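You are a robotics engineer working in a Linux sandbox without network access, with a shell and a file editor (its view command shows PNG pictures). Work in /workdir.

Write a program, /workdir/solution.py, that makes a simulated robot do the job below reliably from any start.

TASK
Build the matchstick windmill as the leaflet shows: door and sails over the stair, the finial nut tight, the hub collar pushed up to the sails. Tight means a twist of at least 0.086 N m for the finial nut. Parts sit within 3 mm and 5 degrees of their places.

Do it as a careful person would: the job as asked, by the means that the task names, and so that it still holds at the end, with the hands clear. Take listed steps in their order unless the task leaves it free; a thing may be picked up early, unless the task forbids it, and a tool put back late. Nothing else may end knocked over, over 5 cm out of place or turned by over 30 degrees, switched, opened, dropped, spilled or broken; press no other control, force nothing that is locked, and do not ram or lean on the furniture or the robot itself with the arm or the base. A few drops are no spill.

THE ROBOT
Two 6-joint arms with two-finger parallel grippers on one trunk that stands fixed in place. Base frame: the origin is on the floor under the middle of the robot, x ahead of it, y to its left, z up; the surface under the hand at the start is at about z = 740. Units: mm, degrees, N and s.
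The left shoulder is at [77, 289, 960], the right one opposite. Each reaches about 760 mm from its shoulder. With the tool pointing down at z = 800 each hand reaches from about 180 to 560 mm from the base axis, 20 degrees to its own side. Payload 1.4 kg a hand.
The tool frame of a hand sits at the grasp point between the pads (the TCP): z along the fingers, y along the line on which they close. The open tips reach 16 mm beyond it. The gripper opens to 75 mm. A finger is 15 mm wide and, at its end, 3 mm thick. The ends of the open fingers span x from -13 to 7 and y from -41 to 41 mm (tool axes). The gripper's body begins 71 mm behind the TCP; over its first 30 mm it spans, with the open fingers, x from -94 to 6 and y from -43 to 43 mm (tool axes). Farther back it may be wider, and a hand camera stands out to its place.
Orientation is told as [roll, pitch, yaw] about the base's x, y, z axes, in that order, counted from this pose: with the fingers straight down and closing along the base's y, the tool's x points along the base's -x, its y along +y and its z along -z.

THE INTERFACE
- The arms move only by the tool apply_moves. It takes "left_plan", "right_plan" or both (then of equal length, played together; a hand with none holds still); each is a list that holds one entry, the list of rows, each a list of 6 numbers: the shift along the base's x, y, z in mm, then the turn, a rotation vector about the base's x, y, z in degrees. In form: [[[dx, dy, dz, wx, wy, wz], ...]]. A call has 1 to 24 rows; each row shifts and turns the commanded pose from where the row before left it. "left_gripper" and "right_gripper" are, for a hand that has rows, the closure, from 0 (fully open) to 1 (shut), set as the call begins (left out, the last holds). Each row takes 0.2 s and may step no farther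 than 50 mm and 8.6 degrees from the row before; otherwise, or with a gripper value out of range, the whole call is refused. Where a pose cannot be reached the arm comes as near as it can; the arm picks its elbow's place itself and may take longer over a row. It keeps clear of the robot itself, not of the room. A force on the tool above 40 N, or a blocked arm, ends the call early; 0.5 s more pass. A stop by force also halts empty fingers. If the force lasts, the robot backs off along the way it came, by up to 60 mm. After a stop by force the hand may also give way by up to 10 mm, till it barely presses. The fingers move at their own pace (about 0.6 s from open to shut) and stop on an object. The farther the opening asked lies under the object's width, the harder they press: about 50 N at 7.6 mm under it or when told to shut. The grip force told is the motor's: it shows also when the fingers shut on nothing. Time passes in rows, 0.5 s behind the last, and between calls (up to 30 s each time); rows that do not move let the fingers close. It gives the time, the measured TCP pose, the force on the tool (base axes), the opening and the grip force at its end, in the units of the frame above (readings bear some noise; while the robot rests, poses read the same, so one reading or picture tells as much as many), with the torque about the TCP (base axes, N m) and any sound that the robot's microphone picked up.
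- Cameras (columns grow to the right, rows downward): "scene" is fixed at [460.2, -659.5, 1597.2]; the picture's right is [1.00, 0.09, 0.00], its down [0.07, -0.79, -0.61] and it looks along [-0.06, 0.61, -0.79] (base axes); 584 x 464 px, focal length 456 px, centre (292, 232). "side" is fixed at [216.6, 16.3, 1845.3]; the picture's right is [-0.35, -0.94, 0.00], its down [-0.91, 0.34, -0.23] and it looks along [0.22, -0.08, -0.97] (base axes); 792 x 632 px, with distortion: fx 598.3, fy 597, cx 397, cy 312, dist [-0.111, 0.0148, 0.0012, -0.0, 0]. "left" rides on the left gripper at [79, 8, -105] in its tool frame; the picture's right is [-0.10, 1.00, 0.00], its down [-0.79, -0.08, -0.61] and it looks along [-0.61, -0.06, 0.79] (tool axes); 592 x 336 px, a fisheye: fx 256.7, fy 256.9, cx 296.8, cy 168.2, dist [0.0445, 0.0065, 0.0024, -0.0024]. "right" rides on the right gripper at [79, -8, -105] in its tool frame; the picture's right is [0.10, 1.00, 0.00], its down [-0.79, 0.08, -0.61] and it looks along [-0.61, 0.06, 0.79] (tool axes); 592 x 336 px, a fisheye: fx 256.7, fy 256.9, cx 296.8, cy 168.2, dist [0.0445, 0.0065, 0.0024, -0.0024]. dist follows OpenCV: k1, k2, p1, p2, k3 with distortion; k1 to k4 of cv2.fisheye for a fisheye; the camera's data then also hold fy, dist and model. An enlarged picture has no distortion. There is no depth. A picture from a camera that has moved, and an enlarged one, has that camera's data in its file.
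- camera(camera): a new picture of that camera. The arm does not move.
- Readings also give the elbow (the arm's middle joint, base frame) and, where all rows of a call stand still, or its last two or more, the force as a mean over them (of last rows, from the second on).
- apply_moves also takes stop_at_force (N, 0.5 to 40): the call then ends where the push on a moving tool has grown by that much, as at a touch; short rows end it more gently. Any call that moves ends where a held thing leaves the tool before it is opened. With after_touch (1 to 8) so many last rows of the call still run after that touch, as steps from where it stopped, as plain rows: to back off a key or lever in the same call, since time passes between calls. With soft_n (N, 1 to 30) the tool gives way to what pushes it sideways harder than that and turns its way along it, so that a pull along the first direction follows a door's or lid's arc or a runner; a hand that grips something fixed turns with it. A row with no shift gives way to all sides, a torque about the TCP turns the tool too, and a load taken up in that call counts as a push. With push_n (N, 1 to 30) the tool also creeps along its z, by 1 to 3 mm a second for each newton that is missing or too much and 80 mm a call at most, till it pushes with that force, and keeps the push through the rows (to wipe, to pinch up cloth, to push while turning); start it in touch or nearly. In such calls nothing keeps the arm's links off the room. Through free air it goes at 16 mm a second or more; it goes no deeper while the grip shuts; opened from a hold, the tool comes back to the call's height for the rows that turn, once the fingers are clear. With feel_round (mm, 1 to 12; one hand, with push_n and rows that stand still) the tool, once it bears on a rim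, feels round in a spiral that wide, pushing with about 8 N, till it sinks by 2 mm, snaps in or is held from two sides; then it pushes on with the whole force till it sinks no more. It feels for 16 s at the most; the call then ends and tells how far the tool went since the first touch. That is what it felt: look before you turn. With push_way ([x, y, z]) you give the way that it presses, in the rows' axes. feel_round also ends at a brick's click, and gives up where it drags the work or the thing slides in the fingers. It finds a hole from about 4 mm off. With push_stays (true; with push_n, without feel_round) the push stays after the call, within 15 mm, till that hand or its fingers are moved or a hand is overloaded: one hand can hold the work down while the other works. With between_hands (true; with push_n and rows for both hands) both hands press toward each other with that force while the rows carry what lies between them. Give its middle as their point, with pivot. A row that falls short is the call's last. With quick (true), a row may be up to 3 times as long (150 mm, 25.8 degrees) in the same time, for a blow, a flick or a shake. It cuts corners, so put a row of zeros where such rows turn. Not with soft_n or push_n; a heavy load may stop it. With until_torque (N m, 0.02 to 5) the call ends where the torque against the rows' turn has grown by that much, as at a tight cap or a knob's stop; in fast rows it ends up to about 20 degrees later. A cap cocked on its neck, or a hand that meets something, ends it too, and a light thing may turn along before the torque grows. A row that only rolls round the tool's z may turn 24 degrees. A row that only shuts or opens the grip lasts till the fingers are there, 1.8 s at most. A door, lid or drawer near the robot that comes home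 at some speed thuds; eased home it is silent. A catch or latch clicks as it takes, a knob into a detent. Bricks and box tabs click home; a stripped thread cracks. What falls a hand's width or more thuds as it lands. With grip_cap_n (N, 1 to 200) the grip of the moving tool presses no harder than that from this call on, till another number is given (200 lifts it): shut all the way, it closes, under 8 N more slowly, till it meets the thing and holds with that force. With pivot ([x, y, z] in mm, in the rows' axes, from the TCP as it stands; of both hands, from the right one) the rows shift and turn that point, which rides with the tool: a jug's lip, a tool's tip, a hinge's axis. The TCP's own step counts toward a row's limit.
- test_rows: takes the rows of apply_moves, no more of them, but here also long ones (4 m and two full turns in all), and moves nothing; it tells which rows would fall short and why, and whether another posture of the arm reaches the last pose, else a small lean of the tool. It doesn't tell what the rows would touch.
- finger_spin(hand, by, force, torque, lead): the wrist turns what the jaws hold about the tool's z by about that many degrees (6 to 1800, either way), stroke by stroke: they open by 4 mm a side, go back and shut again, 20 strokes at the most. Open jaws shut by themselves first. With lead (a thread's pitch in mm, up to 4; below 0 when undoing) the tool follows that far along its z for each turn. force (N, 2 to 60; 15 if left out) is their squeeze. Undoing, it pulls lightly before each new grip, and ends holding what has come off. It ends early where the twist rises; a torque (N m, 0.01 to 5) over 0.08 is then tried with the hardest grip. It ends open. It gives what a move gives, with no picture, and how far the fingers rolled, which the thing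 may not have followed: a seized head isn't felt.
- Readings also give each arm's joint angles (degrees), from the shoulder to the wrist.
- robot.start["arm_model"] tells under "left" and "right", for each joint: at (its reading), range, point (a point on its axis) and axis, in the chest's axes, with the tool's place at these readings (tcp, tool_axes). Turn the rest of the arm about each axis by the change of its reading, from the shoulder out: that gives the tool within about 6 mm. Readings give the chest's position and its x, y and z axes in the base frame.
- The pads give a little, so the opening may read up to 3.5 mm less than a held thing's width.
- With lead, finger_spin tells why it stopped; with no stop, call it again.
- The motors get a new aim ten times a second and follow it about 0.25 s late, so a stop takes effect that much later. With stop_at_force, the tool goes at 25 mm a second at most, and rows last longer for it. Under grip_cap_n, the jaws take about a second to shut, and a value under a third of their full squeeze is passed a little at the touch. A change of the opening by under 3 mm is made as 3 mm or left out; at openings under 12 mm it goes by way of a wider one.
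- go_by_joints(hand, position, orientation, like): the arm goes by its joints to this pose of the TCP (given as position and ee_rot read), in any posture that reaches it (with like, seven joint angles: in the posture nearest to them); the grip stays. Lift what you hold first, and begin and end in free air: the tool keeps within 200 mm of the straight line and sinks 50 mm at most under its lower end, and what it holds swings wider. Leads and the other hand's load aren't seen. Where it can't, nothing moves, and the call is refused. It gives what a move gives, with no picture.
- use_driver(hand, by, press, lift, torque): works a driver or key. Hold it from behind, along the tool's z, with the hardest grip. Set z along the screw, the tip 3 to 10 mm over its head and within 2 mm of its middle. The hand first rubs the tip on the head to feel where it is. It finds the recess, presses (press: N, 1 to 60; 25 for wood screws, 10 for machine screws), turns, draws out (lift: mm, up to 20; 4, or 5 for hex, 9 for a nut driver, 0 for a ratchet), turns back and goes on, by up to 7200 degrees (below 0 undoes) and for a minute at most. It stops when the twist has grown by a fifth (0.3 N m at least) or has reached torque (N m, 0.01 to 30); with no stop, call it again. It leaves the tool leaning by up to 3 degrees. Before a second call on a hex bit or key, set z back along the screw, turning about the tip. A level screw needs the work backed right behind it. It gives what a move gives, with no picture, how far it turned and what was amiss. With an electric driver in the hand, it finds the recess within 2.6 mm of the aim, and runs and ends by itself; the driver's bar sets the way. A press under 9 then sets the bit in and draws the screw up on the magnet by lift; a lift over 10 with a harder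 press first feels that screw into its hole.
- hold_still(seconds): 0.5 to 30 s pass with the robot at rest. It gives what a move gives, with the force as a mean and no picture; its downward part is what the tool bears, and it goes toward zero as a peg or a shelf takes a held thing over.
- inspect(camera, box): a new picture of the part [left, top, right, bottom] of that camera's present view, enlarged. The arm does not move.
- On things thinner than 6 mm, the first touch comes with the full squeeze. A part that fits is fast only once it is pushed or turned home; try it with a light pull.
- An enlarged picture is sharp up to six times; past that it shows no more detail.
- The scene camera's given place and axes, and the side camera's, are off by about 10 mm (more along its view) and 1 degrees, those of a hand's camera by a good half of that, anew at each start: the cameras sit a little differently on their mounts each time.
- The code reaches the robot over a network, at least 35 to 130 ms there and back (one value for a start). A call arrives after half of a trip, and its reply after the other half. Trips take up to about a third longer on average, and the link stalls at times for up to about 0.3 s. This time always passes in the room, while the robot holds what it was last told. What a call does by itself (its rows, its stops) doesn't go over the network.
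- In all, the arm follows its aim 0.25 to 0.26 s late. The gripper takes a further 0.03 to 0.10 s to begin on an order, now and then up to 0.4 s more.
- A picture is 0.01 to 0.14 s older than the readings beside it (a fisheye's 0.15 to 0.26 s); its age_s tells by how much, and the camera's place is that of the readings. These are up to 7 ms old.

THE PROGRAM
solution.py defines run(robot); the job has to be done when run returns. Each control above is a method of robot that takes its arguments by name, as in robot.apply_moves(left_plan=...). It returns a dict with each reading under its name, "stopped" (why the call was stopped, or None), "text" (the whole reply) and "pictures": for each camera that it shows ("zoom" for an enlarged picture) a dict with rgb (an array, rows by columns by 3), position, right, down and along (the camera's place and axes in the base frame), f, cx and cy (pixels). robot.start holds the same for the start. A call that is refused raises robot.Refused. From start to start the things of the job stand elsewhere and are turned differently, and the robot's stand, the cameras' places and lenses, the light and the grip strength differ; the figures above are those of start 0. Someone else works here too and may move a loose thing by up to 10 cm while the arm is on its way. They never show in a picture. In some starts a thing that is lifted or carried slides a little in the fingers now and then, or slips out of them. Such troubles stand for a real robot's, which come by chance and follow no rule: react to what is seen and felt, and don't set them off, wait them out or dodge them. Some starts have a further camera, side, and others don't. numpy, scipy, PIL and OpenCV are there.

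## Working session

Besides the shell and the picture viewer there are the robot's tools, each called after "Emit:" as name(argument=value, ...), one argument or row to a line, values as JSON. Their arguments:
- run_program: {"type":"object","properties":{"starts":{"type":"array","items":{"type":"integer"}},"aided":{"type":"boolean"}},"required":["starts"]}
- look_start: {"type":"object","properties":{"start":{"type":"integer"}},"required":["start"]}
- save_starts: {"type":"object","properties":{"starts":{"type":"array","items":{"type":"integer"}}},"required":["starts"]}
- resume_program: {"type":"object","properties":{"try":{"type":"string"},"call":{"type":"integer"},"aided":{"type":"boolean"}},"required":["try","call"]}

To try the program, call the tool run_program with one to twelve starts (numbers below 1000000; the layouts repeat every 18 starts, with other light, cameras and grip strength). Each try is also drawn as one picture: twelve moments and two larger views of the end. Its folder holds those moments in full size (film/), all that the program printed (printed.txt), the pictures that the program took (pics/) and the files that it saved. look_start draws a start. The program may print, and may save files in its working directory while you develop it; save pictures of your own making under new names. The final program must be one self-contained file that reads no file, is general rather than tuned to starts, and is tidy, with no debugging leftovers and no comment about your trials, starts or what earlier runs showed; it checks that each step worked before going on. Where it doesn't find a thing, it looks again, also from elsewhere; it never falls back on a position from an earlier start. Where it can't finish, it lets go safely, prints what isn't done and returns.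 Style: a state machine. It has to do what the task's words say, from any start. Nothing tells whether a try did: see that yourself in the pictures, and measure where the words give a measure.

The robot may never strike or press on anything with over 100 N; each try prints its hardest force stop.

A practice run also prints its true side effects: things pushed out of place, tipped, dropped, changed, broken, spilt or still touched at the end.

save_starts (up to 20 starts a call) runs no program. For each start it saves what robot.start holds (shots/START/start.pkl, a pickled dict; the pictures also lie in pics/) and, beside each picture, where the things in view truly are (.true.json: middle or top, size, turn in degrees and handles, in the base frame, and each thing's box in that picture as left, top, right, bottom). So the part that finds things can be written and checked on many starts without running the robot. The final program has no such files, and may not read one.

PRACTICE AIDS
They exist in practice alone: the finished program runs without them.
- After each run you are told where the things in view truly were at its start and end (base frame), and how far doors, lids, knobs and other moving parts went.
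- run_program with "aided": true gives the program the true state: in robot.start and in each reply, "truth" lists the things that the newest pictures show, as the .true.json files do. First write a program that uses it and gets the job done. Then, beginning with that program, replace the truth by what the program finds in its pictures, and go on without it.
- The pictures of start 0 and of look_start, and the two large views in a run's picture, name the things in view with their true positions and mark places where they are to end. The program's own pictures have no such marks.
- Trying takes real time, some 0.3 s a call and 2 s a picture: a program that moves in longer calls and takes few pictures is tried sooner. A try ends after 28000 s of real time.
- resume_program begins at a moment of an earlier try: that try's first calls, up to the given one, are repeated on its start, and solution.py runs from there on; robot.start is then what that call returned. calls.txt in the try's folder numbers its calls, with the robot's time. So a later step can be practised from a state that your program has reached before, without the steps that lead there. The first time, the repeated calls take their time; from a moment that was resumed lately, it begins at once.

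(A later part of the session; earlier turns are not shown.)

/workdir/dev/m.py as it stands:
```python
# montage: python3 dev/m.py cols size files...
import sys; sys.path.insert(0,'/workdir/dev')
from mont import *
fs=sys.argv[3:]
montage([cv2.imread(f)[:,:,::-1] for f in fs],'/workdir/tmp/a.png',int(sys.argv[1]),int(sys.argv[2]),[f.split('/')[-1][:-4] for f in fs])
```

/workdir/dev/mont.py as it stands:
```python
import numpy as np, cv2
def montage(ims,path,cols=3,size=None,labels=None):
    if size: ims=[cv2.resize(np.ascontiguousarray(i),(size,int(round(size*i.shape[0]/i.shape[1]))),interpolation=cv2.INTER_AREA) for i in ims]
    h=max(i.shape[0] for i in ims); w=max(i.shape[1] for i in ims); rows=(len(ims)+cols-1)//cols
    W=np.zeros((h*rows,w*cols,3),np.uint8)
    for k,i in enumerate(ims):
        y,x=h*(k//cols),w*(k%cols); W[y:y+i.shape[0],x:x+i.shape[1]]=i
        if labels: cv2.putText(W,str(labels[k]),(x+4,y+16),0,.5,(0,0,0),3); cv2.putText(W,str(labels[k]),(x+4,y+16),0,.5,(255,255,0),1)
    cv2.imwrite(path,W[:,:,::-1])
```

View /workdir/tmp/a.png

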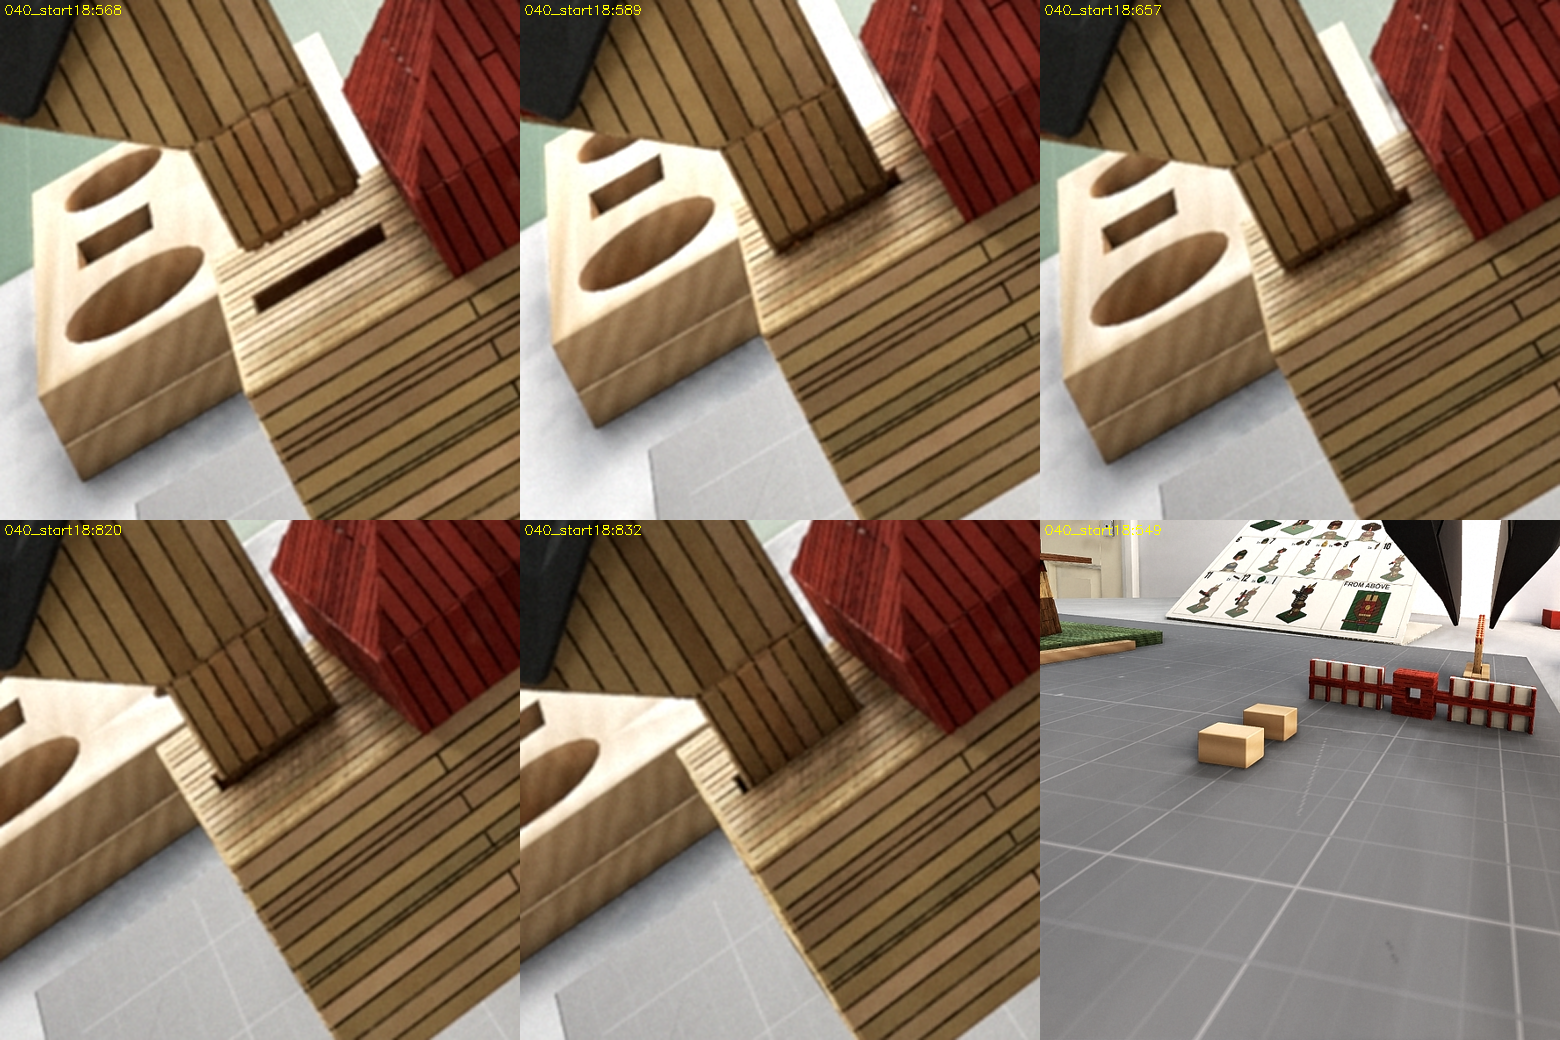

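```bash
cd /workdir; export OMP_NUM_THREADS=1 OPENBLAS_NUM_THREADS=1; awk '$1>=1034' runs/040_start18/log.txt | grep -E "peck|push|!!|seat|==|force|mill " | cut -c1-150 | head -70; awk '$1>=640 && $1<=669' runs/040_start19/log.txt | cut -c1-150|head -30; o=runs/040_start19/o; python3 dev/m.py 4 400 $o/065[0-9]_joint* $o/066[25]_joint* $o/065*load*
```

```text
1034 == plan blue sail 2569s
1034 == take blue sail 2569s
1045 == plan blue sail 2589s
1045 == present blue sail 2589s
1049  bymill 0.80/573 [-1.6 1.8 0.0|-0.2 -0.1 -0.5]
1050 == join blue sail 2603s
1053  bymill 0.76/515 [0.7 0.3 -0.3|-0.1 0.0 -0.2]
1058  peck 0 20.4 22.5 [ 0.8  0.5 -0.4]
1059  bymill 0.73/453 [-2.8 -1.0 -2.0|-0.0 -0.5 -0.6]
1062  bymill 0.76/510 [0.0 -0.1 0.5|-0.2 -0.1 -0.7]
1072  peck 1 19.8 22.5 [-0.9  0.9  0. ]
1073  bymill 0.68/432 [-3.0 -1.4 -3.1|0.0 -0.7 -0.2]
1076  bymill 0.13/82 [1.0 0.4 -2.8|-0.3 0.2 0.0]
1077 !! the blue sail and its seat are not seen well measure<push_home<join<run
1077 == recover blue sail 2689s
1081 == plan blue sail 2707s
1081 == present blue sail 2707s
1085  bymill 0.72/492 [0.9 -0.9 -0.6|0.1 -0.1 0.5]
1086 == plan blue sail 2718s
1086 == present blue sail 2718s
1090  bymill 0.77/527 [-1.2 -1.3 -0.9|0.2 0.0 0.3]
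1091 == join blue sail 2728s
1093  bymill 0.75/512 [-0.1 -0.6 -0.2|-0.1 0.0 -0.0]
1097  peck 0 20.4 22.5 [0.5 0.7 1.1]
1098  bymill 0.70/451 [-2.5 -0.1 -1.9|-0.1 -0.3 -1.1]
1101  bymill 0.80/536 [0.6 0.2 0.2|-0.1 0.3 -0.8]
1107  peck 1 21.2 22.5 [-0.5 -0.5 -0.2]
1108  bymill 0.74/470 [-0.1 -1.7 0.4|0.1 0.9 -0.4]
1111  bymill 0.74/530 [0.9 -0.2 0.6|0.1 0.3 -0.4]
1116  peck 2 20.5 22.5 [-0.8 -0.1 -0.2]
1117  bymill 0.74/489 [0.8 -1.2 0.1|-0.3 0.6 -0.7]
1120  bymill 0.60/315 [-0.3 -1.2 -0.4|-0.3 0.8 -0.5]
1121  push 7.5 rocked [-0.1 0.0 -0.1|-0.3 -0.2 0.3] [-3.7 -0.4 -1.4]
1123  bymill 0.63/398 [-0.9 -1.9 -0.4|-0.4 0.6 0.2]
1124  push 1.5 rocked [-0.6 0.0 0.1|-0.1 -0.2 0.3] [-5.5  0.3 -0.6]
1126  bymill 0.65/405 [-1.0 -1.2 -0.6|-0.3 0.3 0.4]
1127  push 1.4 rocked [-0.2 -0.0 -0.1|-0.3 0.3 0.6] [-3.9  0.  -0.8]
1127 == let_go blue sail 2822s
1131  bymill 0.63/419 [-1.1 0.2 -0.7|-0.5 0.1 -0.1]
1132  seat 2.0 aside 0.5 abs [-2.0 2.6 -2.4|0.3 -3.0 -2.5]
1132 !! the blue sail is not seen on its seat let_go<run
1132 == recover blue sail 2831s
1134 == locate blue sail 2832s
1139  seat 2.0 aside 0.5 abs [-1.6 2.4 -2.7|0.2 -2.4 -2.7]
1139 == press_home blue sail 2846s
1145  bymill 0.69/733 [-1.1 2.1 -0.6|0.1 -0.0 -0.2]
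1146  seat 2.0 aside 0.4 abs [-1.7 2.6 -2.7|0.1 -3.0 -2.5]
1150  bymill 0.72/735 [-2.3 -0.0 0.1|-0.2 -0.7 -0.1]
1151  push 1.3 rocked [-0.7 -0.0 0.3|-0.2 1.0 -0.2] [-4.3  0.4 -1.3]
1151 == let_go blue sail 2872s
1154  bymill 0.58/594 [-0.3 -1.8 -1.4|-0.1 0.5 -0.3]
1155  seat 0.7 aside 0.4 abs [-1.1 3.0 -2.7|0.0 -3.0 -2.2]
1155 == locate hub collar 2881s
1155 == plan hub collar 2881s
1155 == take hub collar 2882s
1165 == plan hub collar 2895s
1165 == present hub collar 2895s
1171 == join hub collar 2907s
1173  bymill 0.62/613 [-2.1 0.6 0.3|-0.3 -0.3 0.5]
1182  peck 0 10.2 15.5 [-1.2  0.7  0.2]
1183  bymill 0.37/383 [-3.1 1.2 -2.3|-0.2 -0.0 -0.9]
1186  bymill 0.34/364 [-4.0 0.1 -2.9|0.4 0.5 -0.6]
1187  push 4.3 rocked [-0.5 0.2 -0.3|-0.2 -0.2 0.3] [-3.7 -4.2  0.1]
1189  bymill 0.18/192 [-0.5 0.2 -1.8|-0.0 0.5 0.2]
1190 !! the hub collar and its seat are not seen well measure<push_home<join<run
1190 == recover hub collar 2952s
641  confirm [0.0 -0.2 0.4|-0.8 0.5 0.0] s0.64 c0.6 cam 0.81/74
642  missed [2.1 1.3 0.4|-0.4 -0.3 0.0]
643  closed 4.7 5
646  load [0.2 0.2 0.4|0.1 0.4 -1.0] s0.69 c1.7 n1 cam 0.36/32
646 == plan tail vane 1683s
646  plan R cost 4.0 w 5 open None 21 lean 51 q [ 42.  38.  68.  25. 119.  26.]
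646 == present tail vane 1683s
650  bymill 0.84/166 [-2.2 1.1 0.8|0.2 0.1 0.1]
651  load [-1.6 -0.1 0.4|0.1 0.9 -0.4] s0.64 c2.1 n1 cam 0.00/0 0.79/100
651 == join tail vane 1706s
653  bymill 0.63/121 [-4.6 0.2 -1.0|-0.3 -0.3 -0.2]
654  joint own [0.2 -0.2 -0.1|0.7 0.5 -0.5] 0.17 par [-0.6 -0.1 -0.0|0.0 0.5 0.0] 0.88 cam 0.00/0 0.79/103
654  load [7.1 -0.1 -9.2|0.0 -2.2 -0.0] s0.38 c1.7 n5 cam 0.00/0 0.79/103
654  joint own [-0.0 -0.1 -0.0|0.3 0.2 -0.0] 0.39 par [-0.6 -0.2 -0.0|0.0 0.6 -0.1] 0.94 cam 0.00/0 0.79/103
660  peck 0 1.2 13 [-0.5 -0.4  1.7]
661  bymill 0.82/147 [4.7 -1.5 2.7|0.2 0.3 0.5]
662  joint own [-0.3 0.2 0.0|-0.5 -0.6 0.1] 0.18 par [-0.5 -0.1 0.0|-0.3 0.6 -0.1] 0.90 cam 0.00/0 0.81/117
662  load [-4.9 -0.0 -3.4|0.1 0.2 0.9] s0.54 c1.8 n5 cam 0.00/0 0.81/117
662  joint own [0.0 0.1 -0.1|-0.4 -0.2 0.1] 0.43 par [-0.5 -0.1 0.0|-0.3 0.6 -0.1] 0.93 cam 0.00/0 0.81/117
664  bymill 0.76/146 [4.8 -1.0 2.1|0.3 0.1 0.4]
665  joint own [-0.6 -0.1 -0.0|0.2 -1.2 0.2] 0.20 par [-0.7 -0.1 -0.2|-0.3 -0.1 -0.1] 0.84 cam 0.00/0 0.81/124
665  load [-1.4 -0.4 -2.0|-0.2 0.3 0.6] s0.45 c2.0 n5 cam 0.00/0 0.81/124
665  joint own [-0.1 -0.0 0.1|-0.1 0.2 0.2] 0.35 par [-0.7 -0.2 -0.2|-0.3 -0.1 -0.2] 0.84 cam 0.00/0 0.81/124
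665  push -0.6 rocked [-0.7 -0.2 -0.2|-0.3 -0.1 -0.2] [-5.6 -5.9 -1.2]
665 == let_go tail vane 1741s
666   <apply_moves> heard: thud
668  bymill 0.83/163 [4.8 -2.0 2.3|0.3 0.1 0.5]
669  joint own [-0.1 0.1 0.1|-0.5 -0.3 0.2] 0.16 par [-0.8 -0.1 -0.1|-0.2 -0.1 -0.3] 0.97 cam 0.00/0 0.82/125
669  joint own [-0.1 0.2 0.2|-0.7 -0.2 -0.2] 0.16 par [-0.1 -0.1 -0.1|0.0 0.0 -0.1] 0.98 cam 0.00/0 0.82/125
669  joint own [0.0 0.0 0.2|-0.3 -0.5 0.2] 0.06 par [0.0 -0.1 -0.0|-0.1 -0.0 0.0] 0.98 cam 0.00/0 0.82/125
```

View /workdir/tmp/a.png

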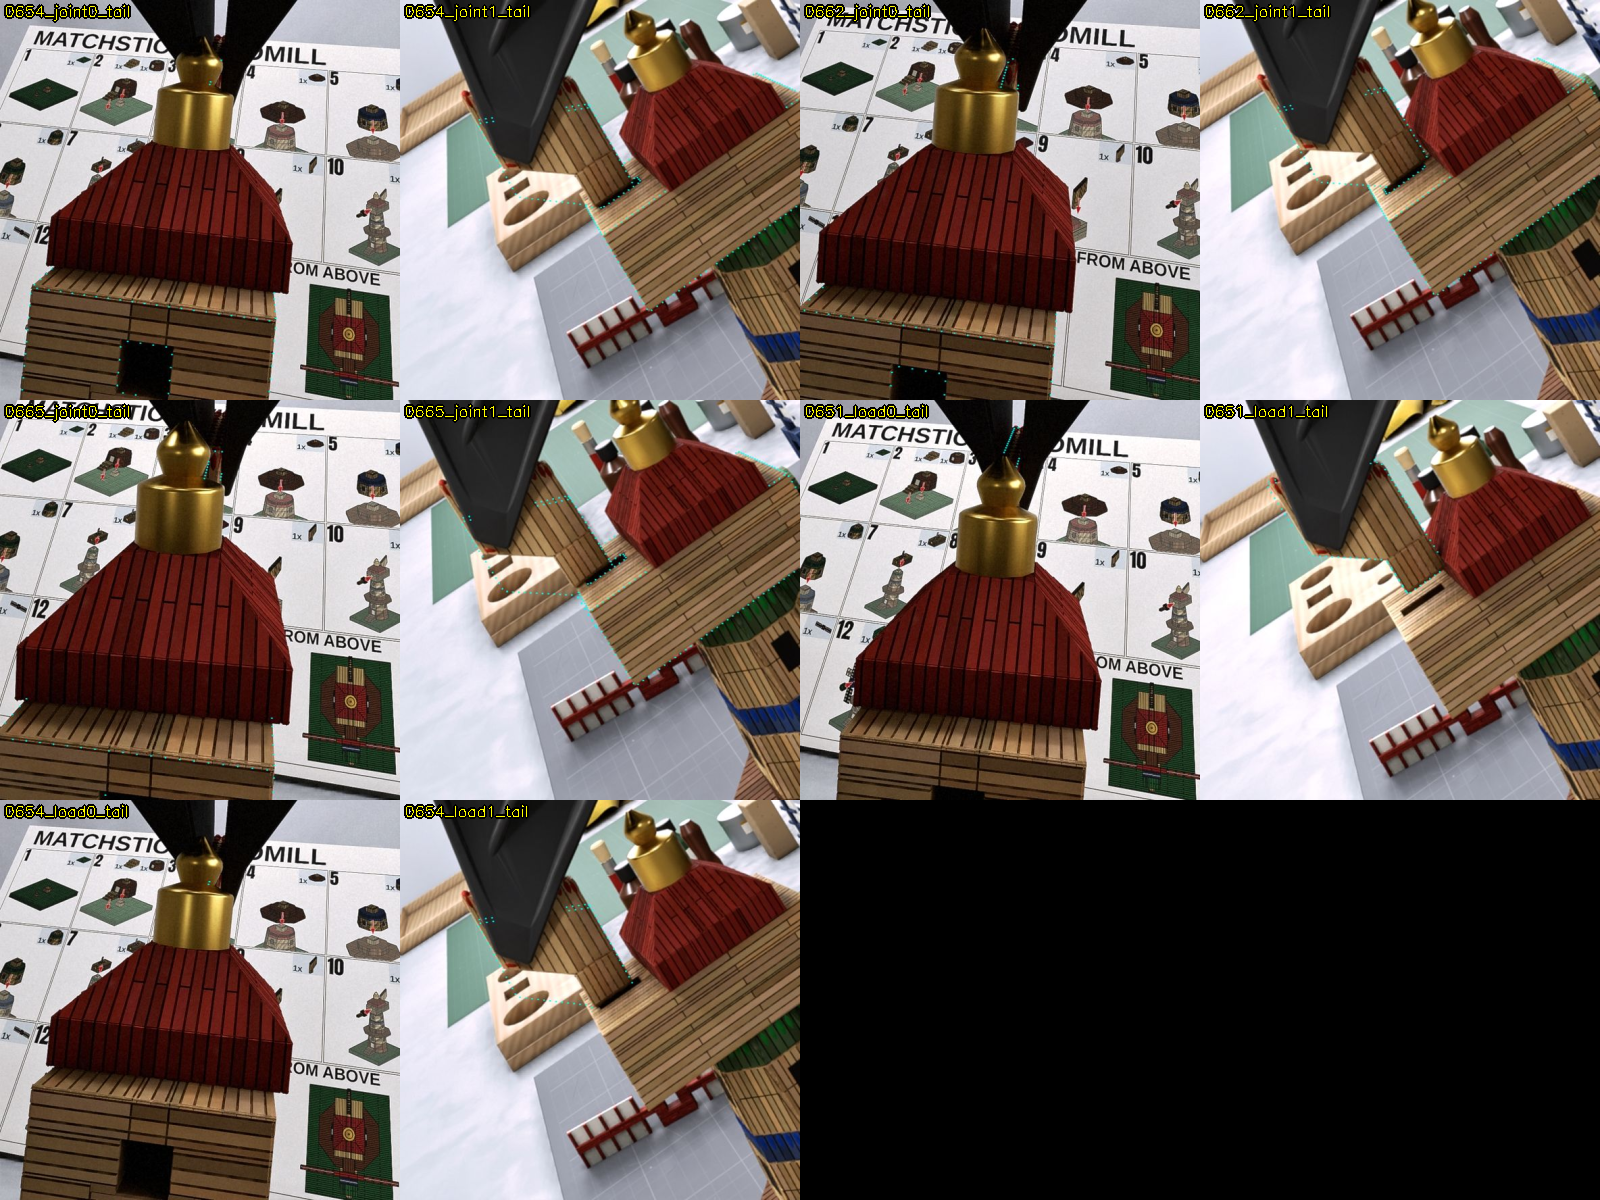

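```bash
cd /workdir; cat src/e_vision.py; sed -n '/def sight_load/,$p' src/k_find.py
```

```text
from d_kit import *

# ----------------------------------------------------------------------------
# Vision: colours, edges, and the fit of shapes to a picture
# ----------------------------------------------------------------------------

# The look of each material from shade to full light, after white balance.
SHADES = {
    WOOD: [(45, 28, 14), (100, 68, 36), (170, 128, 78), (225, 190, 140), (248, 232, 190), (255, 252, 220), (255, 255, 250)],
    BROWN: [(22, 10, 7), (55, 25, 15), (120, 65, 40), (195, 130, 95), (240, 165, 120)],
    RED: [(35, 6, 5), (90, 15, 12), (160, 40, 32), (215, 75, 62), (255, 110, 92)],
    GREEN: [(12, 22, 8), (40, 70, 25), (100, 140, 75), (150, 185, 125), (195, 235, 160)],
    BLUE: [(8, 12, 35), (25, 40, 95), (70, 95, 165), (120, 145, 215), (155, 185, 255)],
    BRASS: [(45, 30, 8), (110, 80, 22), (190, 150, 60), (245, 215, 130), (255, 252, 165)],
    STEEL: [(70, 68, 66), (235, 233, 230)],
    WHITE: [(70, 66, 58), (150, 146, 138), (235, 232, 225), (255, 255, 252)],
    DARK: [(5, 4, 4), (35, 26, 20)],
    BEECH: [(70, 48, 30), (150, 115, 80), (240, 205, 165), (255, 250, 225)],
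    RIM: [(30, 22, 15), (75, 55, 38), (130, 105, 85)],
    MAT: [(35, 36, 39), (95, 97, 105), (165, 168, 182)],
    TABLE: [(70, 70, 71), (250, 250, 252), (255, 255, 255)],
    BLACK: [(5, 5, 5), (55, 55, 56)],
}
# Brightness and two colour differences, weighted by how much they tell.
OPPONENT = np.array([[0.1, 0.1, 0.1], [1.0, -1.0, 0.0], [0.35, 0.35, -0.7]], np.float32).T


def colour_costs():
    """A table, by colour in 64 steps a channel, of how unlike each material it is."""
    level = np.arange(64, dtype=np.float32) * 4 + 1.5
    rgb = np.stack(np.meshgrid(level, level, level, indexing="ij"), -1).reshape(-1, 3)
    seen = rgb @ OPPONENT
    table = np.full((len(rgb), OTHER + 1), 3.0, np.float32)
    for material, shades in SHADES.items():
        knots = np.array(shades, np.float32) @ OPPONENT
        wanted = np.stack([np.interp(seen[:, 0], knots[:, 0], k) for k in knots.T], 1)
        off, strength = seen - wanted, norm(wanted[:, 1:])
        hue = unit(wanted[:, 1:] + 1e-3)
        along = (off[:, 1:] * hue).sum(1)
        across = off[:, 1] * hue[:, 1] - off[:, 2] * hue[:, 0]
        noise = 2.5 + 0.04 * seen[:, 0]
        square = ((off[:, 0] / 3) ** 2 + (along / (noise + 0.2 * strength)) ** 2
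                  + (across / (noise + 0.05 * strength)) ** 2)
        table[:, material] = 2 * np.log1p(square / 3)
    return table


COSTS = colour_costs()


def costs_of(rgb):
    index = np.clip(rgb, 0, 255).astype(np.int32) >> 2
    return COSTS[(index[..., 0] << 12) + (index[..., 1] << 6) + index[..., 2]]


def sample(image, uv):
    """Values of an image at pixel positions of any shape."""
    flat = uv.reshape(len(uv), -1, 2).astype(np.float32)
    values = cv2.remap(image, flat, None, cv2.INTER_LINEAR, borderMode=cv2.BORDER_REPLICATE)
    return values.reshape(uv.shape[:-1] + image.shape[2:])


class View:
    """A picture without distortion, and the best known pose of its camera."""

    def __init__(self, picture, tool, mount, target, gain, screens):
        self.pose, self.mount, self.target, self.screens = tool @ mount, mount, target, screens
        self.f = picture["f"]
        self.middle = np.array([picture["cx"], picture["cy"]]) - 0.5
        glare = np.clip((picture["rgb"] - np.float32(235)) / 15, 0, 1)
        gain = np.maximum(np.float32(gain), glare + np.float32(gain) * (1 - glare))
        self.rgb = np.clip(picture["rgb"] * gain + 0.5, 0, 255).astype(np.uint8)
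        self.size = np.array(self.rgb.shape[1::-1])
        self.closed, self.lines, self.doubt = {}, None, spread(0.01, 0.003)

    @property
    def tool(self):
        return self.pose @ inv(self.mount)

    def local(self, points):
        return (points - self.pose[:3, 3]) @ self.pose[:3, :3]

    def project(self, points):
        local = self.local(points)
        return local[..., :2] / np.maximum(local[..., 2:], 1e-3) * self.f + self.middle

    def rays(self, uv):
        local = np.concatenate([(uv - self.middle) / self.f, np.ones(uv.shape[:-1] + (1,))], -1)
        return unit(local @ self.pose[:3, :3].T)

    def on_plane(self, uv, height):
        return meet_level(self.pose[:3, 3], self.rays(uv), height)

    def shows(self, uv, border=2):
        return ((uv > border) & (uv < self.size - 1 - border)).all(-1)

    def plain(self, point):
        """The picture with the dark joints between the matchsticks near a point filled in."""
        width = int(np.clip(round(0.2 * self.f / max(self.local(point)[2], 50)), 0, 2)) * 2 + 1
        if width not in self.closed:
            kernel = cv2.getStructuringElement(cv2.MORPH_ELLIPSE, (width, width))
            smooth = cv2.GaussianBlur(self.rgb, (0, 0), 0.6)
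            self.closed[width] = cv2.morphologyEx(smooth, cv2.MORPH_CLOSE, kernel)
        return self.closed[width]

    def ridges(self):
        """How much brighter than its surroundings each pixel of the mat is."""
        if self.lines is None:
            soft = cv2.GaussianBlur(np.float32(self.rgb), (0, 0), 1.0)
            grey, broad = soft.mean(2), cv2.GaussianBlur(soft.mean(2), (0, 0), 2.5)
            mat = cv2.erode((costs_of(soft)[..., MAT] < 2.5).astype(np.uint8), np.ones((7, 7)))
            self.lines = np.clip((grey - broad) / (broad + 10), -0.04, 0.04) * mat
        return self.lines

    def covered(self, bodies):
        """Which pixels show some bodies."""
        mask = np.zeros(self.rgb.shape[:2], np.uint8)
        for body in bodies:
            for corners, _ in body.shape.solids:
                points = apply(body.pose, corners)
                ahead = self.local(points)[:, 2] - 10
                front, back = (a.ravel() for a in np.meshgrid(np.flatnonzero(ahead > 0), np.flatnonzero(ahead <= 0)))
                cut = points[front] + (points[back] - points[front]) * (ahead[front] / (ahead[front] - ahead[back]))[:, None]
                if (ahead > 0).any():
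                    uv = self.project(np.vstack([points[ahead > 0], cut]))
                    cv2.fillConvexPoly(mask, cv2.convexHull(uv.round().astype(np.int32)), 1)
        return mask > 0

    def cast(self, uv, bodies):
        return cast(self.pose[:3, 3], self.rays(uv), bodies)


class Edges:
    """The points of some bodies' edges that a view should show, and what lies on either side."""

    def __init__(self, view, bodies, others=()):
        eye = view.pose[:3, 3]
        points, steps, index = [], [], []
        for body in bodies:
            shape = body.shape
            facing = shape.normals @ apply(inv(body.pose), eye) + shape.offsets > 0
            one, two = shape.sides.T
            sharp = (shape.normals[one] * shape.normals[two]).sum(1) < 0.6
            keep = np.flatnonzero((facing[one] != facing[two]) | (facing[one] & sharp))
            points.append(apply(body.pose, shape.edge_points[keep]))
            steps.append(shape.edge_steps[keep] @ body.pose[:3, :3].T)
            index.append(keep)
        points, steps, index = np.vstack(points), np.vstack(steps), np.concatenate(index)
        uv = view.project(points)
        along = view.project(points + steps / 2) - view.project(points - steps / 2)
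        scale = view.f / np.maximum(view.local(points)[:, 2], 1e-3)
        keep = view.shows(uv, 4) & (norm(along) > 0.25 * scale * norm(steps))
        points, uv, along, scale, index = (a[keep] for a in (points, uv, along, scale, index))
        across = unit(along)[:, ::-1] * [1, -1]
        side = across * np.maximum(0.45 * scale, 1.2)[:, None]
        hits = view.cast(np.vstack([uv, uv - side, uv + side]), list(bodies) + list(others))
        depth, material, normal, number = (np.split(a, 3) for a in hits)
        reach = norm(points - eye)
        own = [(number[k] >= 0) & (number[k] < len(bodies)) for k in (1, 2)]
        hidden = [(depth[k] < reach - 1.5) & ~own[k - 1] for k in (1, 2)]
        rise = normal[1][:, 2] - normal[2][:, 2]
        keep = ((depth[0] > reach - 0.6) & ~hidden[0] & ~hidden[1] & (own[0] | own[1])
                & ((material[1] != material[2]) | (np.abs(rise) > 0.5)))
        self.points, self.along, self.across = points[keep], along[keep], across[keep]
        self.scale, self.rise, self.index = scale[keep], rise[keep], index[keep]
        self.materials = material[1][keep], material[2][keep]
        self.own = own[0][keep], own[1][keep]

    def find(self, view, points, reach):
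        """Where the picture shows these edges within reach mm: offsets in pixels, and weights."""
        count, rows = 12, np.arange(len(points))
        step = np.maximum(reach * self.scale / 8, 0.6)
        offsets = np.arange(-count, count + 1)
        line = view.project(points)[:, None] + (offsets * step[:, None])[..., None] * self.across[:, None]
        taps = np.array([-0.4, -0.2, 0, 0.2, 0.4])[:, None] * self.along[:, None, None]
        rgb = sample(view.plain(points.mean(0)), line[:, :, None] + taps).mean(2)

        costs = costs_of(rgb)
        sides = [costs[rows, :, material] for material in self.materials]
        for k in (0, 1):
            rest = costs.copy()
            rest[rows, :, self.materials[1 - k]] = np.inf
            sides[k] = np.where(self.own[k][:, None], sides[k], np.minimum(sides[k], rest.min(2) + 1))
        same = (self.materials[0] == self.materials[1])[:, None]
        lead = np.cumsum(np.c_[0 * step, np.tanh((sides[1] - sides[0]) / 2)], 1)
        inner = np.arange(4, 2 * count - 3)
        colour = (lead[:, inner] - lead[:, inner - 4] - lead[:, inner + 5] + lead[:, inner + 1]) / 8

        seen = rgb @ OPPONENT * np.float32([3.0, 1.3, 1.3])
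        change = (seen[:, inner + 1] - seen[:, inner - 1]
                  + 0.5 * (seen[:, inner + 2] - seen[:, inner - 2]))
        strength = norm(change) / (14 + 0.12 * seen[:, inner, 0])
        shading = np.tanh(-change[..., 0] * np.sign(self.rise)[:, None] / 40)
        fitting = np.exp(-np.minimum(sides[0], sides[1])[:, inner] / 6)
        evidence = np.log1p(strength) + np.where(same, shading * fitting - 0.6, 1.5 * colour)
        score = evidence - 0.6 * (offsets[inner] / 8) ** 2
        best = np.clip(score.argmax(1), 1, len(inner) - 2)
        low, mid, high = (evidence[rows, best + k] for k in (-1, 0, 1))
        fine = np.clip(0.5 * (high - low) / np.maximum(2 * mid - low - high, 1e-3), -0.7, 0.7)
        return (offsets[inner][best] + fine) * step, np.clip(mid - 0.5, 0, 1.5) / 1.5

    def slopes(self, view, points):
        """By how many pixels each edge moves across itself for a shift of its point."""
        local = view.local(points)
        depthwise = -(self.across * local[:, :2]).sum(1) / local[:, 2]
        return np.c_[self.across, depthwise] * (view.f / local[:, 2:]) @ view.pose[:3, :3].T


NO_ROWS = np.zeros((0, 6)), np.zeros(0), np.zeros(0), np.zeros(0)


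def edge_rows(view, bodies, others, reach, origin):
    """How edges move for a motion of bodies about origin, how far off they are, and their weights."""
    edges = Edges(view, bodies, others) if bodies else None
    if not edges or len(edges.points) < 3:
        return NO_ROWS
    offsets, clear = edges.find(view, edges.points, reach)
    across = edges.slopes(view, edges.points) / edges.scale[:, None]
    return (np.c_[across, np.cross(edges.points - origin, across)], offsets / edges.scale, clear,
            np.hypot(0.2, 0.5 / edges.scale))


class Grid:
    """The pieces of the mat's lines that a view shows: one every 10 mm, each fifth one stronger."""

    PIECES = np.array([(axis, k % 5 == 0, *np.roll([way * (BOARD_SIZE[axis] / 2 - 10 * k), b], axis), 0)
                       for axis, way in ((0, -1), (1, 1)) for k in range(1, int(BOARD_SIZE[axis] / 10))
                       for b in np.arange(20, BOARD_SIZE[1 - axis] - 19, 20) - BOARD_SIZE[1 - axis] / 2])

    def __init__(self, view, board, others):
        points = apply(board.pose, self.PIECES[:, 2:])
        sight = points - view.pose[:3, 3]
        keep = np.flatnonzero(view.shows(view.project(points), 8) & (view.local(points)[:, 2] > 40)
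                              & (sight[:, 2] < -0.3 * norm(sight)))
        keep = keep[view.cast(view.project(points[keep]), others)[3] < 0]
        keep = keep[np.argsort(norm(sight[keep]) * (1 - 0.4 * self.PIECES[keep, 1]))[:500]]
        self.axis, self.strong = self.PIECES[keep, 0].astype(int), self.PIECES[keep, 1] > 0
        self.points, self.across = points[keep], board.pose[:3, :3].T[self.axis]
        self.pixel = view.local(self.points)[:, 2] / view.f
        rise = (sight[keep] * self.across).sum(1) / sight[keep, 2]
        self.slant = self.across - Z * rise[:, None]

    def profiles(self, view, offsets):
        lines = self.points[:, None] + offsets[..., None] * self.across[:, None]
        along = np.linspace(-9, 9, 16)[:, None] * np.cross(Z, self.across)[:, None, None]
        return sample(view.ridges(), view.project(lines[:, :, None] + along)).mean(2)

    def slopes(self, origin):
        return np.c_[unit(self.slant), np.cross(self.points - origin, unit(self.slant))]

    def lock(self, view, doubt):
        """The camera's motion, likely under its covariance, that brings most lines onto the picture's."""
        offsets, slopes = np.linspace(-16, 16, 81), self.slopes(view.pose[:3, 3]) * norm(self.slant)[:, None]
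        profiles = np.clip(self.profiles(view, offsets), 0, 0.02) * (1 + self.strong)[:, None]
        profiles = cv2.GaussianBlur(profiles.astype(np.float32), (9, 1), 1.3)
        random, root = np.random.default_rng(0), np.linalg.cholesky(doubt)
        tries, rows = random.normal(size=(3000, 6)) * 1.5, np.arange(len(slopes)) * len(offsets)
        for width in (0.6, 0.4, 0.25, 0.15, 0):
            index = np.clip(tries @ (slopes @ root).T / 0.4 + 40.5, 0, 80).astype(np.int32)
            score = profiles.ravel()[index + rows].mean(1) / (profiles.mean() + 1e-9)
            best = tries[np.argsort(0.01 * (tries ** 2).sum(1) - score)[:40]]
            tries = np.vstack([best, np.repeat(best, 15, 0) + random.normal(size=(600, 6)) * width])
        return root @ best[0]

    def rows(self, view, reach):
        """As edge_rows, for a motion of the mat about the camera."""
        if not len(self.points):
            return NO_ROWS
        step = np.maximum(0.5 * self.pixel * norm(self.slant), reach / 8)
        profile = self.profiles(view, np.arange(-8, 9) * step[:, None])
        best, rows = profile[:, 1:-1].argmax(1) + 1, np.arange(len(step))
        low, mid, high = (profile[rows, best + k] for k in (-1, 0, 1))
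        fine = np.clip(0.5 * (high - low) / np.maximum(2 * mid - low - high, 1e-6), -0.7, 0.7)
        return (self.slopes(view.pose[:3, 3]), (best - 8 + fine) * step / norm(self.slant),
                4 * np.clip(mid / 0.006 - 0.25, 0, 1), np.hypot(0.08, 0.35 * self.pixel))


def robust_step(rows, reach, stiffness, pull):
    """The motion that best explains the rows under a prior, what they tell, and the share that agrees."""
    slopes, misses, clear, noise = (np.concatenate(a) for a in zip(*rows))
    step, weights = np.linalg.solve(stiffness, pull), 0 * clear
    step *= min(1, 0.2 * reach / max(np.abs(slopes @ step).max(initial=0), 1e-9))
    for narrowing in (0.8, 0.5, 0.3, 0.25, 0.25):
        width = np.maximum(narrowing * reach, noise)
        weights = clear / (1 + ((misses - slopes @ step) / width) ** 2) ** 2 / (2 * width) ** 2
        told = slopes.T @ (slopes * weights[:, None])
        step = np.linalg.solve(told + stiffness, slopes.T @ (weights * misses) + pull)
    agreeing = (clear > 0.25) & (np.abs(misses - slopes @ step) < 2 * noise)
    return step, told, agreeing


def narrowing_reaches(first):
    """Search distances from the first down to 1 mm."""
    count = int(np.ceil(np.log(max(first, 1.5)) / np.log(1.5))) + 1
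    return np.r_[np.geomspace(max(first, 1.5), 1, count), 1]


class Fit:
    """The outcome of fitting: a pose, its covariance, and the share and number of edges that agree."""

    def __init__(self, at, doubt, agreeing):
        self.pose, self.doubt = at, doubt
        self.count, self.expected = agreeing.sum(), len(agreeing)
        self.share = self.count / max(self.expected, 1)


def fit_together(bodies, doubts, views, others, reach, starts=None):
    """Fits bodies and cameras to the edges in the views; each is expected at its pose, within its doubt."""
    bodies = [Body(body.shape, body.pose) for body in bodies]
    things = bodies + views
    expected = [thing.pose for thing in things]
    stiffness = np.linalg.inv(block_diag(*doubts, *(view.doubt for view in views)))
    for body, start in zip(bodies, starts or ()):
        body.pose = start
    for reach in narrowing_reaches(reach):
        rows = []
        for (b, body), (v, view) in itertools.product(enumerate(bodies), enumerate(views, len(bodies))):
            rest = [other for other in bodies if other is not body] + list(others) + view.screens
            own, *measured = edge_rows(view, [body], rest, reach, body.pose[:3, 3])
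            slopes = np.zeros((len(own), len(things), 6))
            slopes[:, b], slopes[:, v] = own, -own
            slopes[:, v, 3:] -= np.cross(body.pose[:3, 3] - view.pose[:3, 3], own[:, :3])
            rows.append((slopes.reshape(len(own), 6 * len(things)), *measured))
        pull = stiffness @ np.concatenate([gap(thing.pose, at) for thing, at in zip(things, expected)])
        step, told, agreeing = robust_step(rows, reach, stiffness, pull)
        for thing, own in zip(things, step.reshape(-1, 6)):
            thing.pose = moved(thing.pose, own)
    doubt = np.linalg.inv(told + stiffness)
    counts = np.cumsum([len(row[0]) for row in rows])[len(views) - 1::len(views)]
    return [Fit(body.pose, doubt[6 * b:6 * b + 6, 6 * b:6 * b + 6], own)
            for b, (body, own) in enumerate(zip(bodies, np.split(agreeing, counts)))]


def fit_shape(shape, expected, doubt, views, others, reach, start=None):
    """Fits one shape and leaves the cameras as they are."""
    views = [copy.copy(view) for view in views]
    return fit_together([Body(shape, expected)], [doubt], views, others, reach, [expected if start is None else start])[0]


def fit_camera(view, doubt, board, anchors, others, reach):
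    """Moves a view's camera to where some known bodies and the mat, if one is given, are seen in their places."""
    expected, stiffness, grid = view.pose, np.linalg.inv(doubt), None
    others = list(others) + view.screens
    for reach in narrowing_reaches(reach):
        if board and reach < 3 and grid is None:
            grid = Grid(view, board, anchors + others)
            if len(grid.points) > 30:
                view.pose = moved(view.pose, -grid.lock(view, doubt))
        if grid is None:
            rows = [edge_rows(view, [board] * bool(board) + anchors, others, reach, view.pose[:3, 3])]
        else:
            rows = [edge_rows(view, anchors, [board] + others, reach, view.pose[:3, 3]),
                    grid.rows(view, reach)]
        step, told, agreeing = robust_step(rows, reach, stiffness, stiffness @ gap(expected, view.pose))
        view.pose, doubt = moved(view.pose, -step), np.linalg.inv(told / 10 + stiffness)
    return Fit(view.pose, np.linalg.inv(told + stiffness / 25), agreeing)
    def sight_load(self, hand, views, thorough=False):
        """Finds how a part sits in a hand, also after it has slid or turned between the pads."""
        part, tool = hand.load.part, views[0].tool
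        evidence, others = [self.evidence(view, part) for view in views], self.scene.bodies([part])
        axes = block_diag(tool[:3, :3], tool[:3, :3])
        doubt = axes @ spread([2.5, 0.7, 2.5], [1.5, 5, 1.5]) @ axes.T

        def sight(at, slack=1):
            return Sighting(part, at, carried(doubt * slack, at[:3, 3] - tool[:3, 3]), evidence, others, 3)

        def departure(poses):
            return norm(gaps(poses @ inv(hand.load.pose), tool[None]) * [1, 1, 1, 30, 30, 30]) / 4

        found = [sight(tool @ hand.load.pose)]
        if found[0].share < 0.6 or not found[0].good:
            slides = np.stack(np.meshgrid(range(-15, 16, 3), 0, range(-15, 22, 3)), -1).reshape(-1, 3)
            poses = (tool @ pose(turn(Y, np.arange(-48, 49, 6) * DEG)[:, None], slides)
                     @ hand.load.pose).reshape(-1, 4, 4)
            scores = sum(e.weigh(part.skin, poses)[0] for e in evidence) / 100 - departure(poses)
            for _ in range(4):
                best = poses[scores.argmax()]
                found.append(sight(best, 4))
                scores[norm(gaps(poses, best[None]) * [1, 1, 1, 30, 30, 30]) < 7] = -np.inf
        best = max(found, key=lambda s: s.merit - departure(s.pose[None])[0])
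        if thorough:
            rival = max([sight(best.pose @ turned) for turned in part.lookalikes] + [best], key=lambda s: s.merit)
            best = rival if rival.merit > best.merit + 2 else best
        note('load', part, best, tool @ hand.load.pose, len(found))  #dev
        if not best.sharp and (best.share < 0.35 or best.colour < 0):
            raise Trouble(f"the {part.name} is not seen in the hand")
        hand.load.pose = inv(tool) @ best.pose
```

```bash
cd /workdir; sed -n '/^class ArmModel/,$p' src/b_arm.py; grep -n "^def \|^class " src/a_geometry.py src/c_shapes.py src/f_space.py src/b_arm.py; sed -n '/^def gap(/,/^def straight/p' src/a_geometry.py | head -60
```

```text
class ArmModel:
    """Where the tool truly is for given readings, learnt from the pictures of its camera.

    The unknowns are the stand's offset, the joints' offsets, their give under load, their
    backlash and the tool's offset. play tells, from -1 to 1, to which side each backlash is taken up.
    """

    BACKLASH = np.radians([0.12, 0.1, 0.08, 0.4, 0.28, 0.3])
    USUAL = np.r_[np.zeros(12), np.radians([0.0, 0.03, 0.0, 0.7, 2.0, 1.0]), BACKLASH, np.zeros(6)]
    SPREAD = np.r_[30, 30, 8, np.radians([1.2, 1.2, 3, 1, 1, 1.5, 2.5, 2.5, 2.5]),
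                   np.radians([0.01, 0.1, 0.2, 1.0, 1.5, 1.5]), BACKLASH / 2, 2, 2, 2, [0.8 * DEG] * 3]
    SCATTER = spread(0.5, 0.13)

    def __init__(self, side):
        self.side, self.x = side, self.USUAL.copy()
        self.doubt = np.diag(self.SPREAD ** 2)
        self.sightings = []
        self.latest = np.zeros(6), np.zeros(6)

    def ends(self, x):
        base = shift(shoulder(self.side))
        return base @ small_motion(x[..., :6]) @ inv(base), small_motion(x[..., 24:])

    def bend(self, q, play, x):
        return x[..., 6:12] + x[..., 12:18] * weight_torques(self.side, q) - x[..., 18:24] * play

    def smooth(self, q, play, x):
        stand, offset = self.ends(x)
        return stand @ forward(self.side, q + self.bend(q, play, x)) @ offset

    def nearby(self, q):
        """What the smooth model missed in the latest picture, fading with the distance from it."""
        seen_at, missed = self.latest
        return small_motion(missed * np.exp(-(norm(q - seen_at)[..., None] / (30 * DEG)) ** 2))

    def true(self, q, play=0.0):
        return self.smooth(q, play, self.x) @ self.nearby(q)

    def joints(self, tool, play=0.0, rounds=2):
        """The joint readings at which the tool truly has the given poses."""
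        stand, offset = self.ends(self.x)
        q = inverse(self.side, inv(stand) @ tool @ inv(offset)) - self.x[6:12]
        for _ in range(rounds):
            bent = inverse(self.side, inv(stand) @ tool @ inv(offset @ self.nearby(q)))
            q = bent - self.bend(q, play, self.x)
        return q

    def slopes(self, q, play):
        steps = np.diag(self.SPREAD) * 1e-3
        changed = self.smooth(q[:, None], play[:, None], self.x + steps)
        return np.swapaxes(gaps(self.smooth(q, play, self.x)[:, None], changed), 1, 2) / steps.sum(0)

    def uncertainty(self, q, play):
        slopes = self.slopes(q[None], play[None])[0]
        return slopes @ self.doubt @ slopes.T + self.SCATTER

    def learn(self, q, play, tool, doubt):
        """Takes in that the tool was seen at a pose, with the given covariance."""
        self.sightings.append((q, play, tool, np.linalg.inv(doubt + self.SCATTER)))
        qs, plays, tools, weights = (np.array(a) for a in zip(*self.sightings[-80:]))
        for step in range(3):
            slopes, misses = self.slopes(qs, plays), gaps(self.smooth(qs, plays, self.x), tools)
            trust = 1 / (1 + np.einsum("ni,nij,nj->n", misses, weights, misses) / 30)
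            trust[-1] = trust[-1] if step else 1
            weighted = np.swapaxes(slopes, 1, 2) @ (weights * trust[:, None, None])
            self.doubt = np.linalg.inv((weighted @ slopes).sum(0) + np.diag(self.SPREAD ** -2))
            pull = (weighted @ misses[..., None]).sum(0)[:, 0]
            self.x += self.doubt @ (pull - (self.x - self.USUAL) / self.SPREAD ** 2)
        modelled = self.smooth(q, play, self.x)
        self.correct(q, play, moved(modelled, self.SCATTER @ weights[-1] @ gap(modelled, tool)))

    def correct(self, q, play, tool):
        """Makes the model give a pose at some readings, and nearly so round them."""
        self.latest = q, gap(np.eye(4), inv(self.smooth(q, play, self.x)) @ tool)

    def strayed(self, q):
        """By how many degrees the joints have turned since the latest picture that checked them."""
        return norm(q - self.latest[0]) / DEG
src/a_geometry.py:22:def unit(v):
src/a_geometry.py:26:def norm(v):
src/a_geometry.py:30:def turn(axis, angle):
src/a_geometry.py:37:def expm(vector):
src/a_geometry.py:41:def rotvec(rot):
src/a_geometry.py:45:def pose(rot=np.eye(3), at=(0, 0, 0)):
src/a_geometry.py:52:def shift(*at):
src/a_geometry.py:56:def inv(p):
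src/a_geometry.py:61:def apply(p, points):
src/a_geometry.py:66:def about(centre, rot):
src/a_geometry.py:71:def gap(a, b):
src/a_geometry.py:76:def moved(p, step):
src/a_geometry.py:81:def spread(mm, degrees):
src/a_geometry.py:86:def carried(doubt, lever):
src/a_geometry.py:93:def aligning(a, b):
src/a_geometry.py:102:def meet_level(eyes, rays, height):
src/a_geometry.py:107:def tool_axes(heading, lean, roll=0.0):
src/c_shapes.py:11:class Shape:
src/c_shapes.py:70:class Skin:
src/c_shapes.py:95:class Body:
src/c_shapes.py:106:def cast(eye, rays, bodies):
src/c_shapes.py:120:def box(xs, ys, zs, material):
src/c_shapes.py:126:def stack(sides, levels, material, at=(0, 0)):
src/c_shapes.py:133:def placed(p, solids):
src/f_space.py:8:def finger_points():
src/f_space.py:39:def gripper_balls(opening):
src/f_space.py:46:def shape_balls(shape, at):
src/f_space.py:53:def link_balls(side, tools):
src/f_space.py:60:def body_room(side, q):
src/f_space.py:71:def clearance(centres, radii, bodies, enough=25.0):
src/f_space.py:86:def straight(start, end, step=4.0):
src/f_space.py:93:def joint_line(side, start, end, step):
src/b_arm.py:14:def shoulder(side):
src/b_arm.py:18:def links(side, q):
src/b_arm.py:30:def forward(side, q):
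src/b_arm.py:34:def inverse(side, tool):
src/b_arm.py:54:def slack(q):
src/b_arm.py:60:def joint_axes(side, frames):
src/b_arm.py:67:def jacobian(side, q, point):
src/b_arm.py:73:def weight_torques(side, q):
src/b_arm.py:86:def small_motion(x):
src/b_arm.py:92:def gaps(a, b):
src/b_arm.py:99:class ArmModel:
def gap(a, b):
    """Shift and rotation vector that lead from pose a to pose b."""
    return np.r_[b[:3, 3] - a[:3, 3], rotvec(b[:3, :3] @ a[:3, :3].T)]


def moved(p, step):
    """Pose p shifted by step[:3] and turned about its own origin by step[3:]."""
    return pose(expm(step[3:]) @ p[:3, :3], p[:3, 3] + step[:3])


def spread(mm, degrees):
    """Covariance of a pose whose place and turn are known so well, along and about x, y and z."""
    return np.diag(np.r_[np.ones(3) * mm, np.ones(3) * DEG * np.asarray(degrees)] ** 2)


def carried(doubt, lever):
    """A pose's covariance as it shows at a point that lies by lever from its origin."""
    slopes = np.eye(6)
    slopes[:3, 3:] = np.cross(np.eye(3), lever).T
    return slopes @ doubt @ slopes.T


def aligning(a, b):
    """The least rotation that takes direction a to direction b."""
    a, b = unit(np.asarray(a, float)), unit(np.asarray(b, float))
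    axis = np.cross(a, b)
    if norm(axis) < 1e-9:
        axis = np.cross(a, X if abs(a[0]) < 0.9 else Y)
    return turn(unit(axis), np.arccos(np.clip(a @ b, -1, 1)))


def meet_level(eyes, rays, height):
    """Where falling rays from some eyes come down to a height."""
    return eyes + rays * (height - eyes[..., 2:]) / np.minimum(rays[..., 2:], -1e-3)


def tool_axes(heading, lean, roll=0.0):
    """Tool axes: fingers down, rolled, leant forward and turned to a heading."""
    return turn(Z, heading) @ turn(Y, -np.asarray(lean)) @ DOWN @ turn(Z, roll)
```

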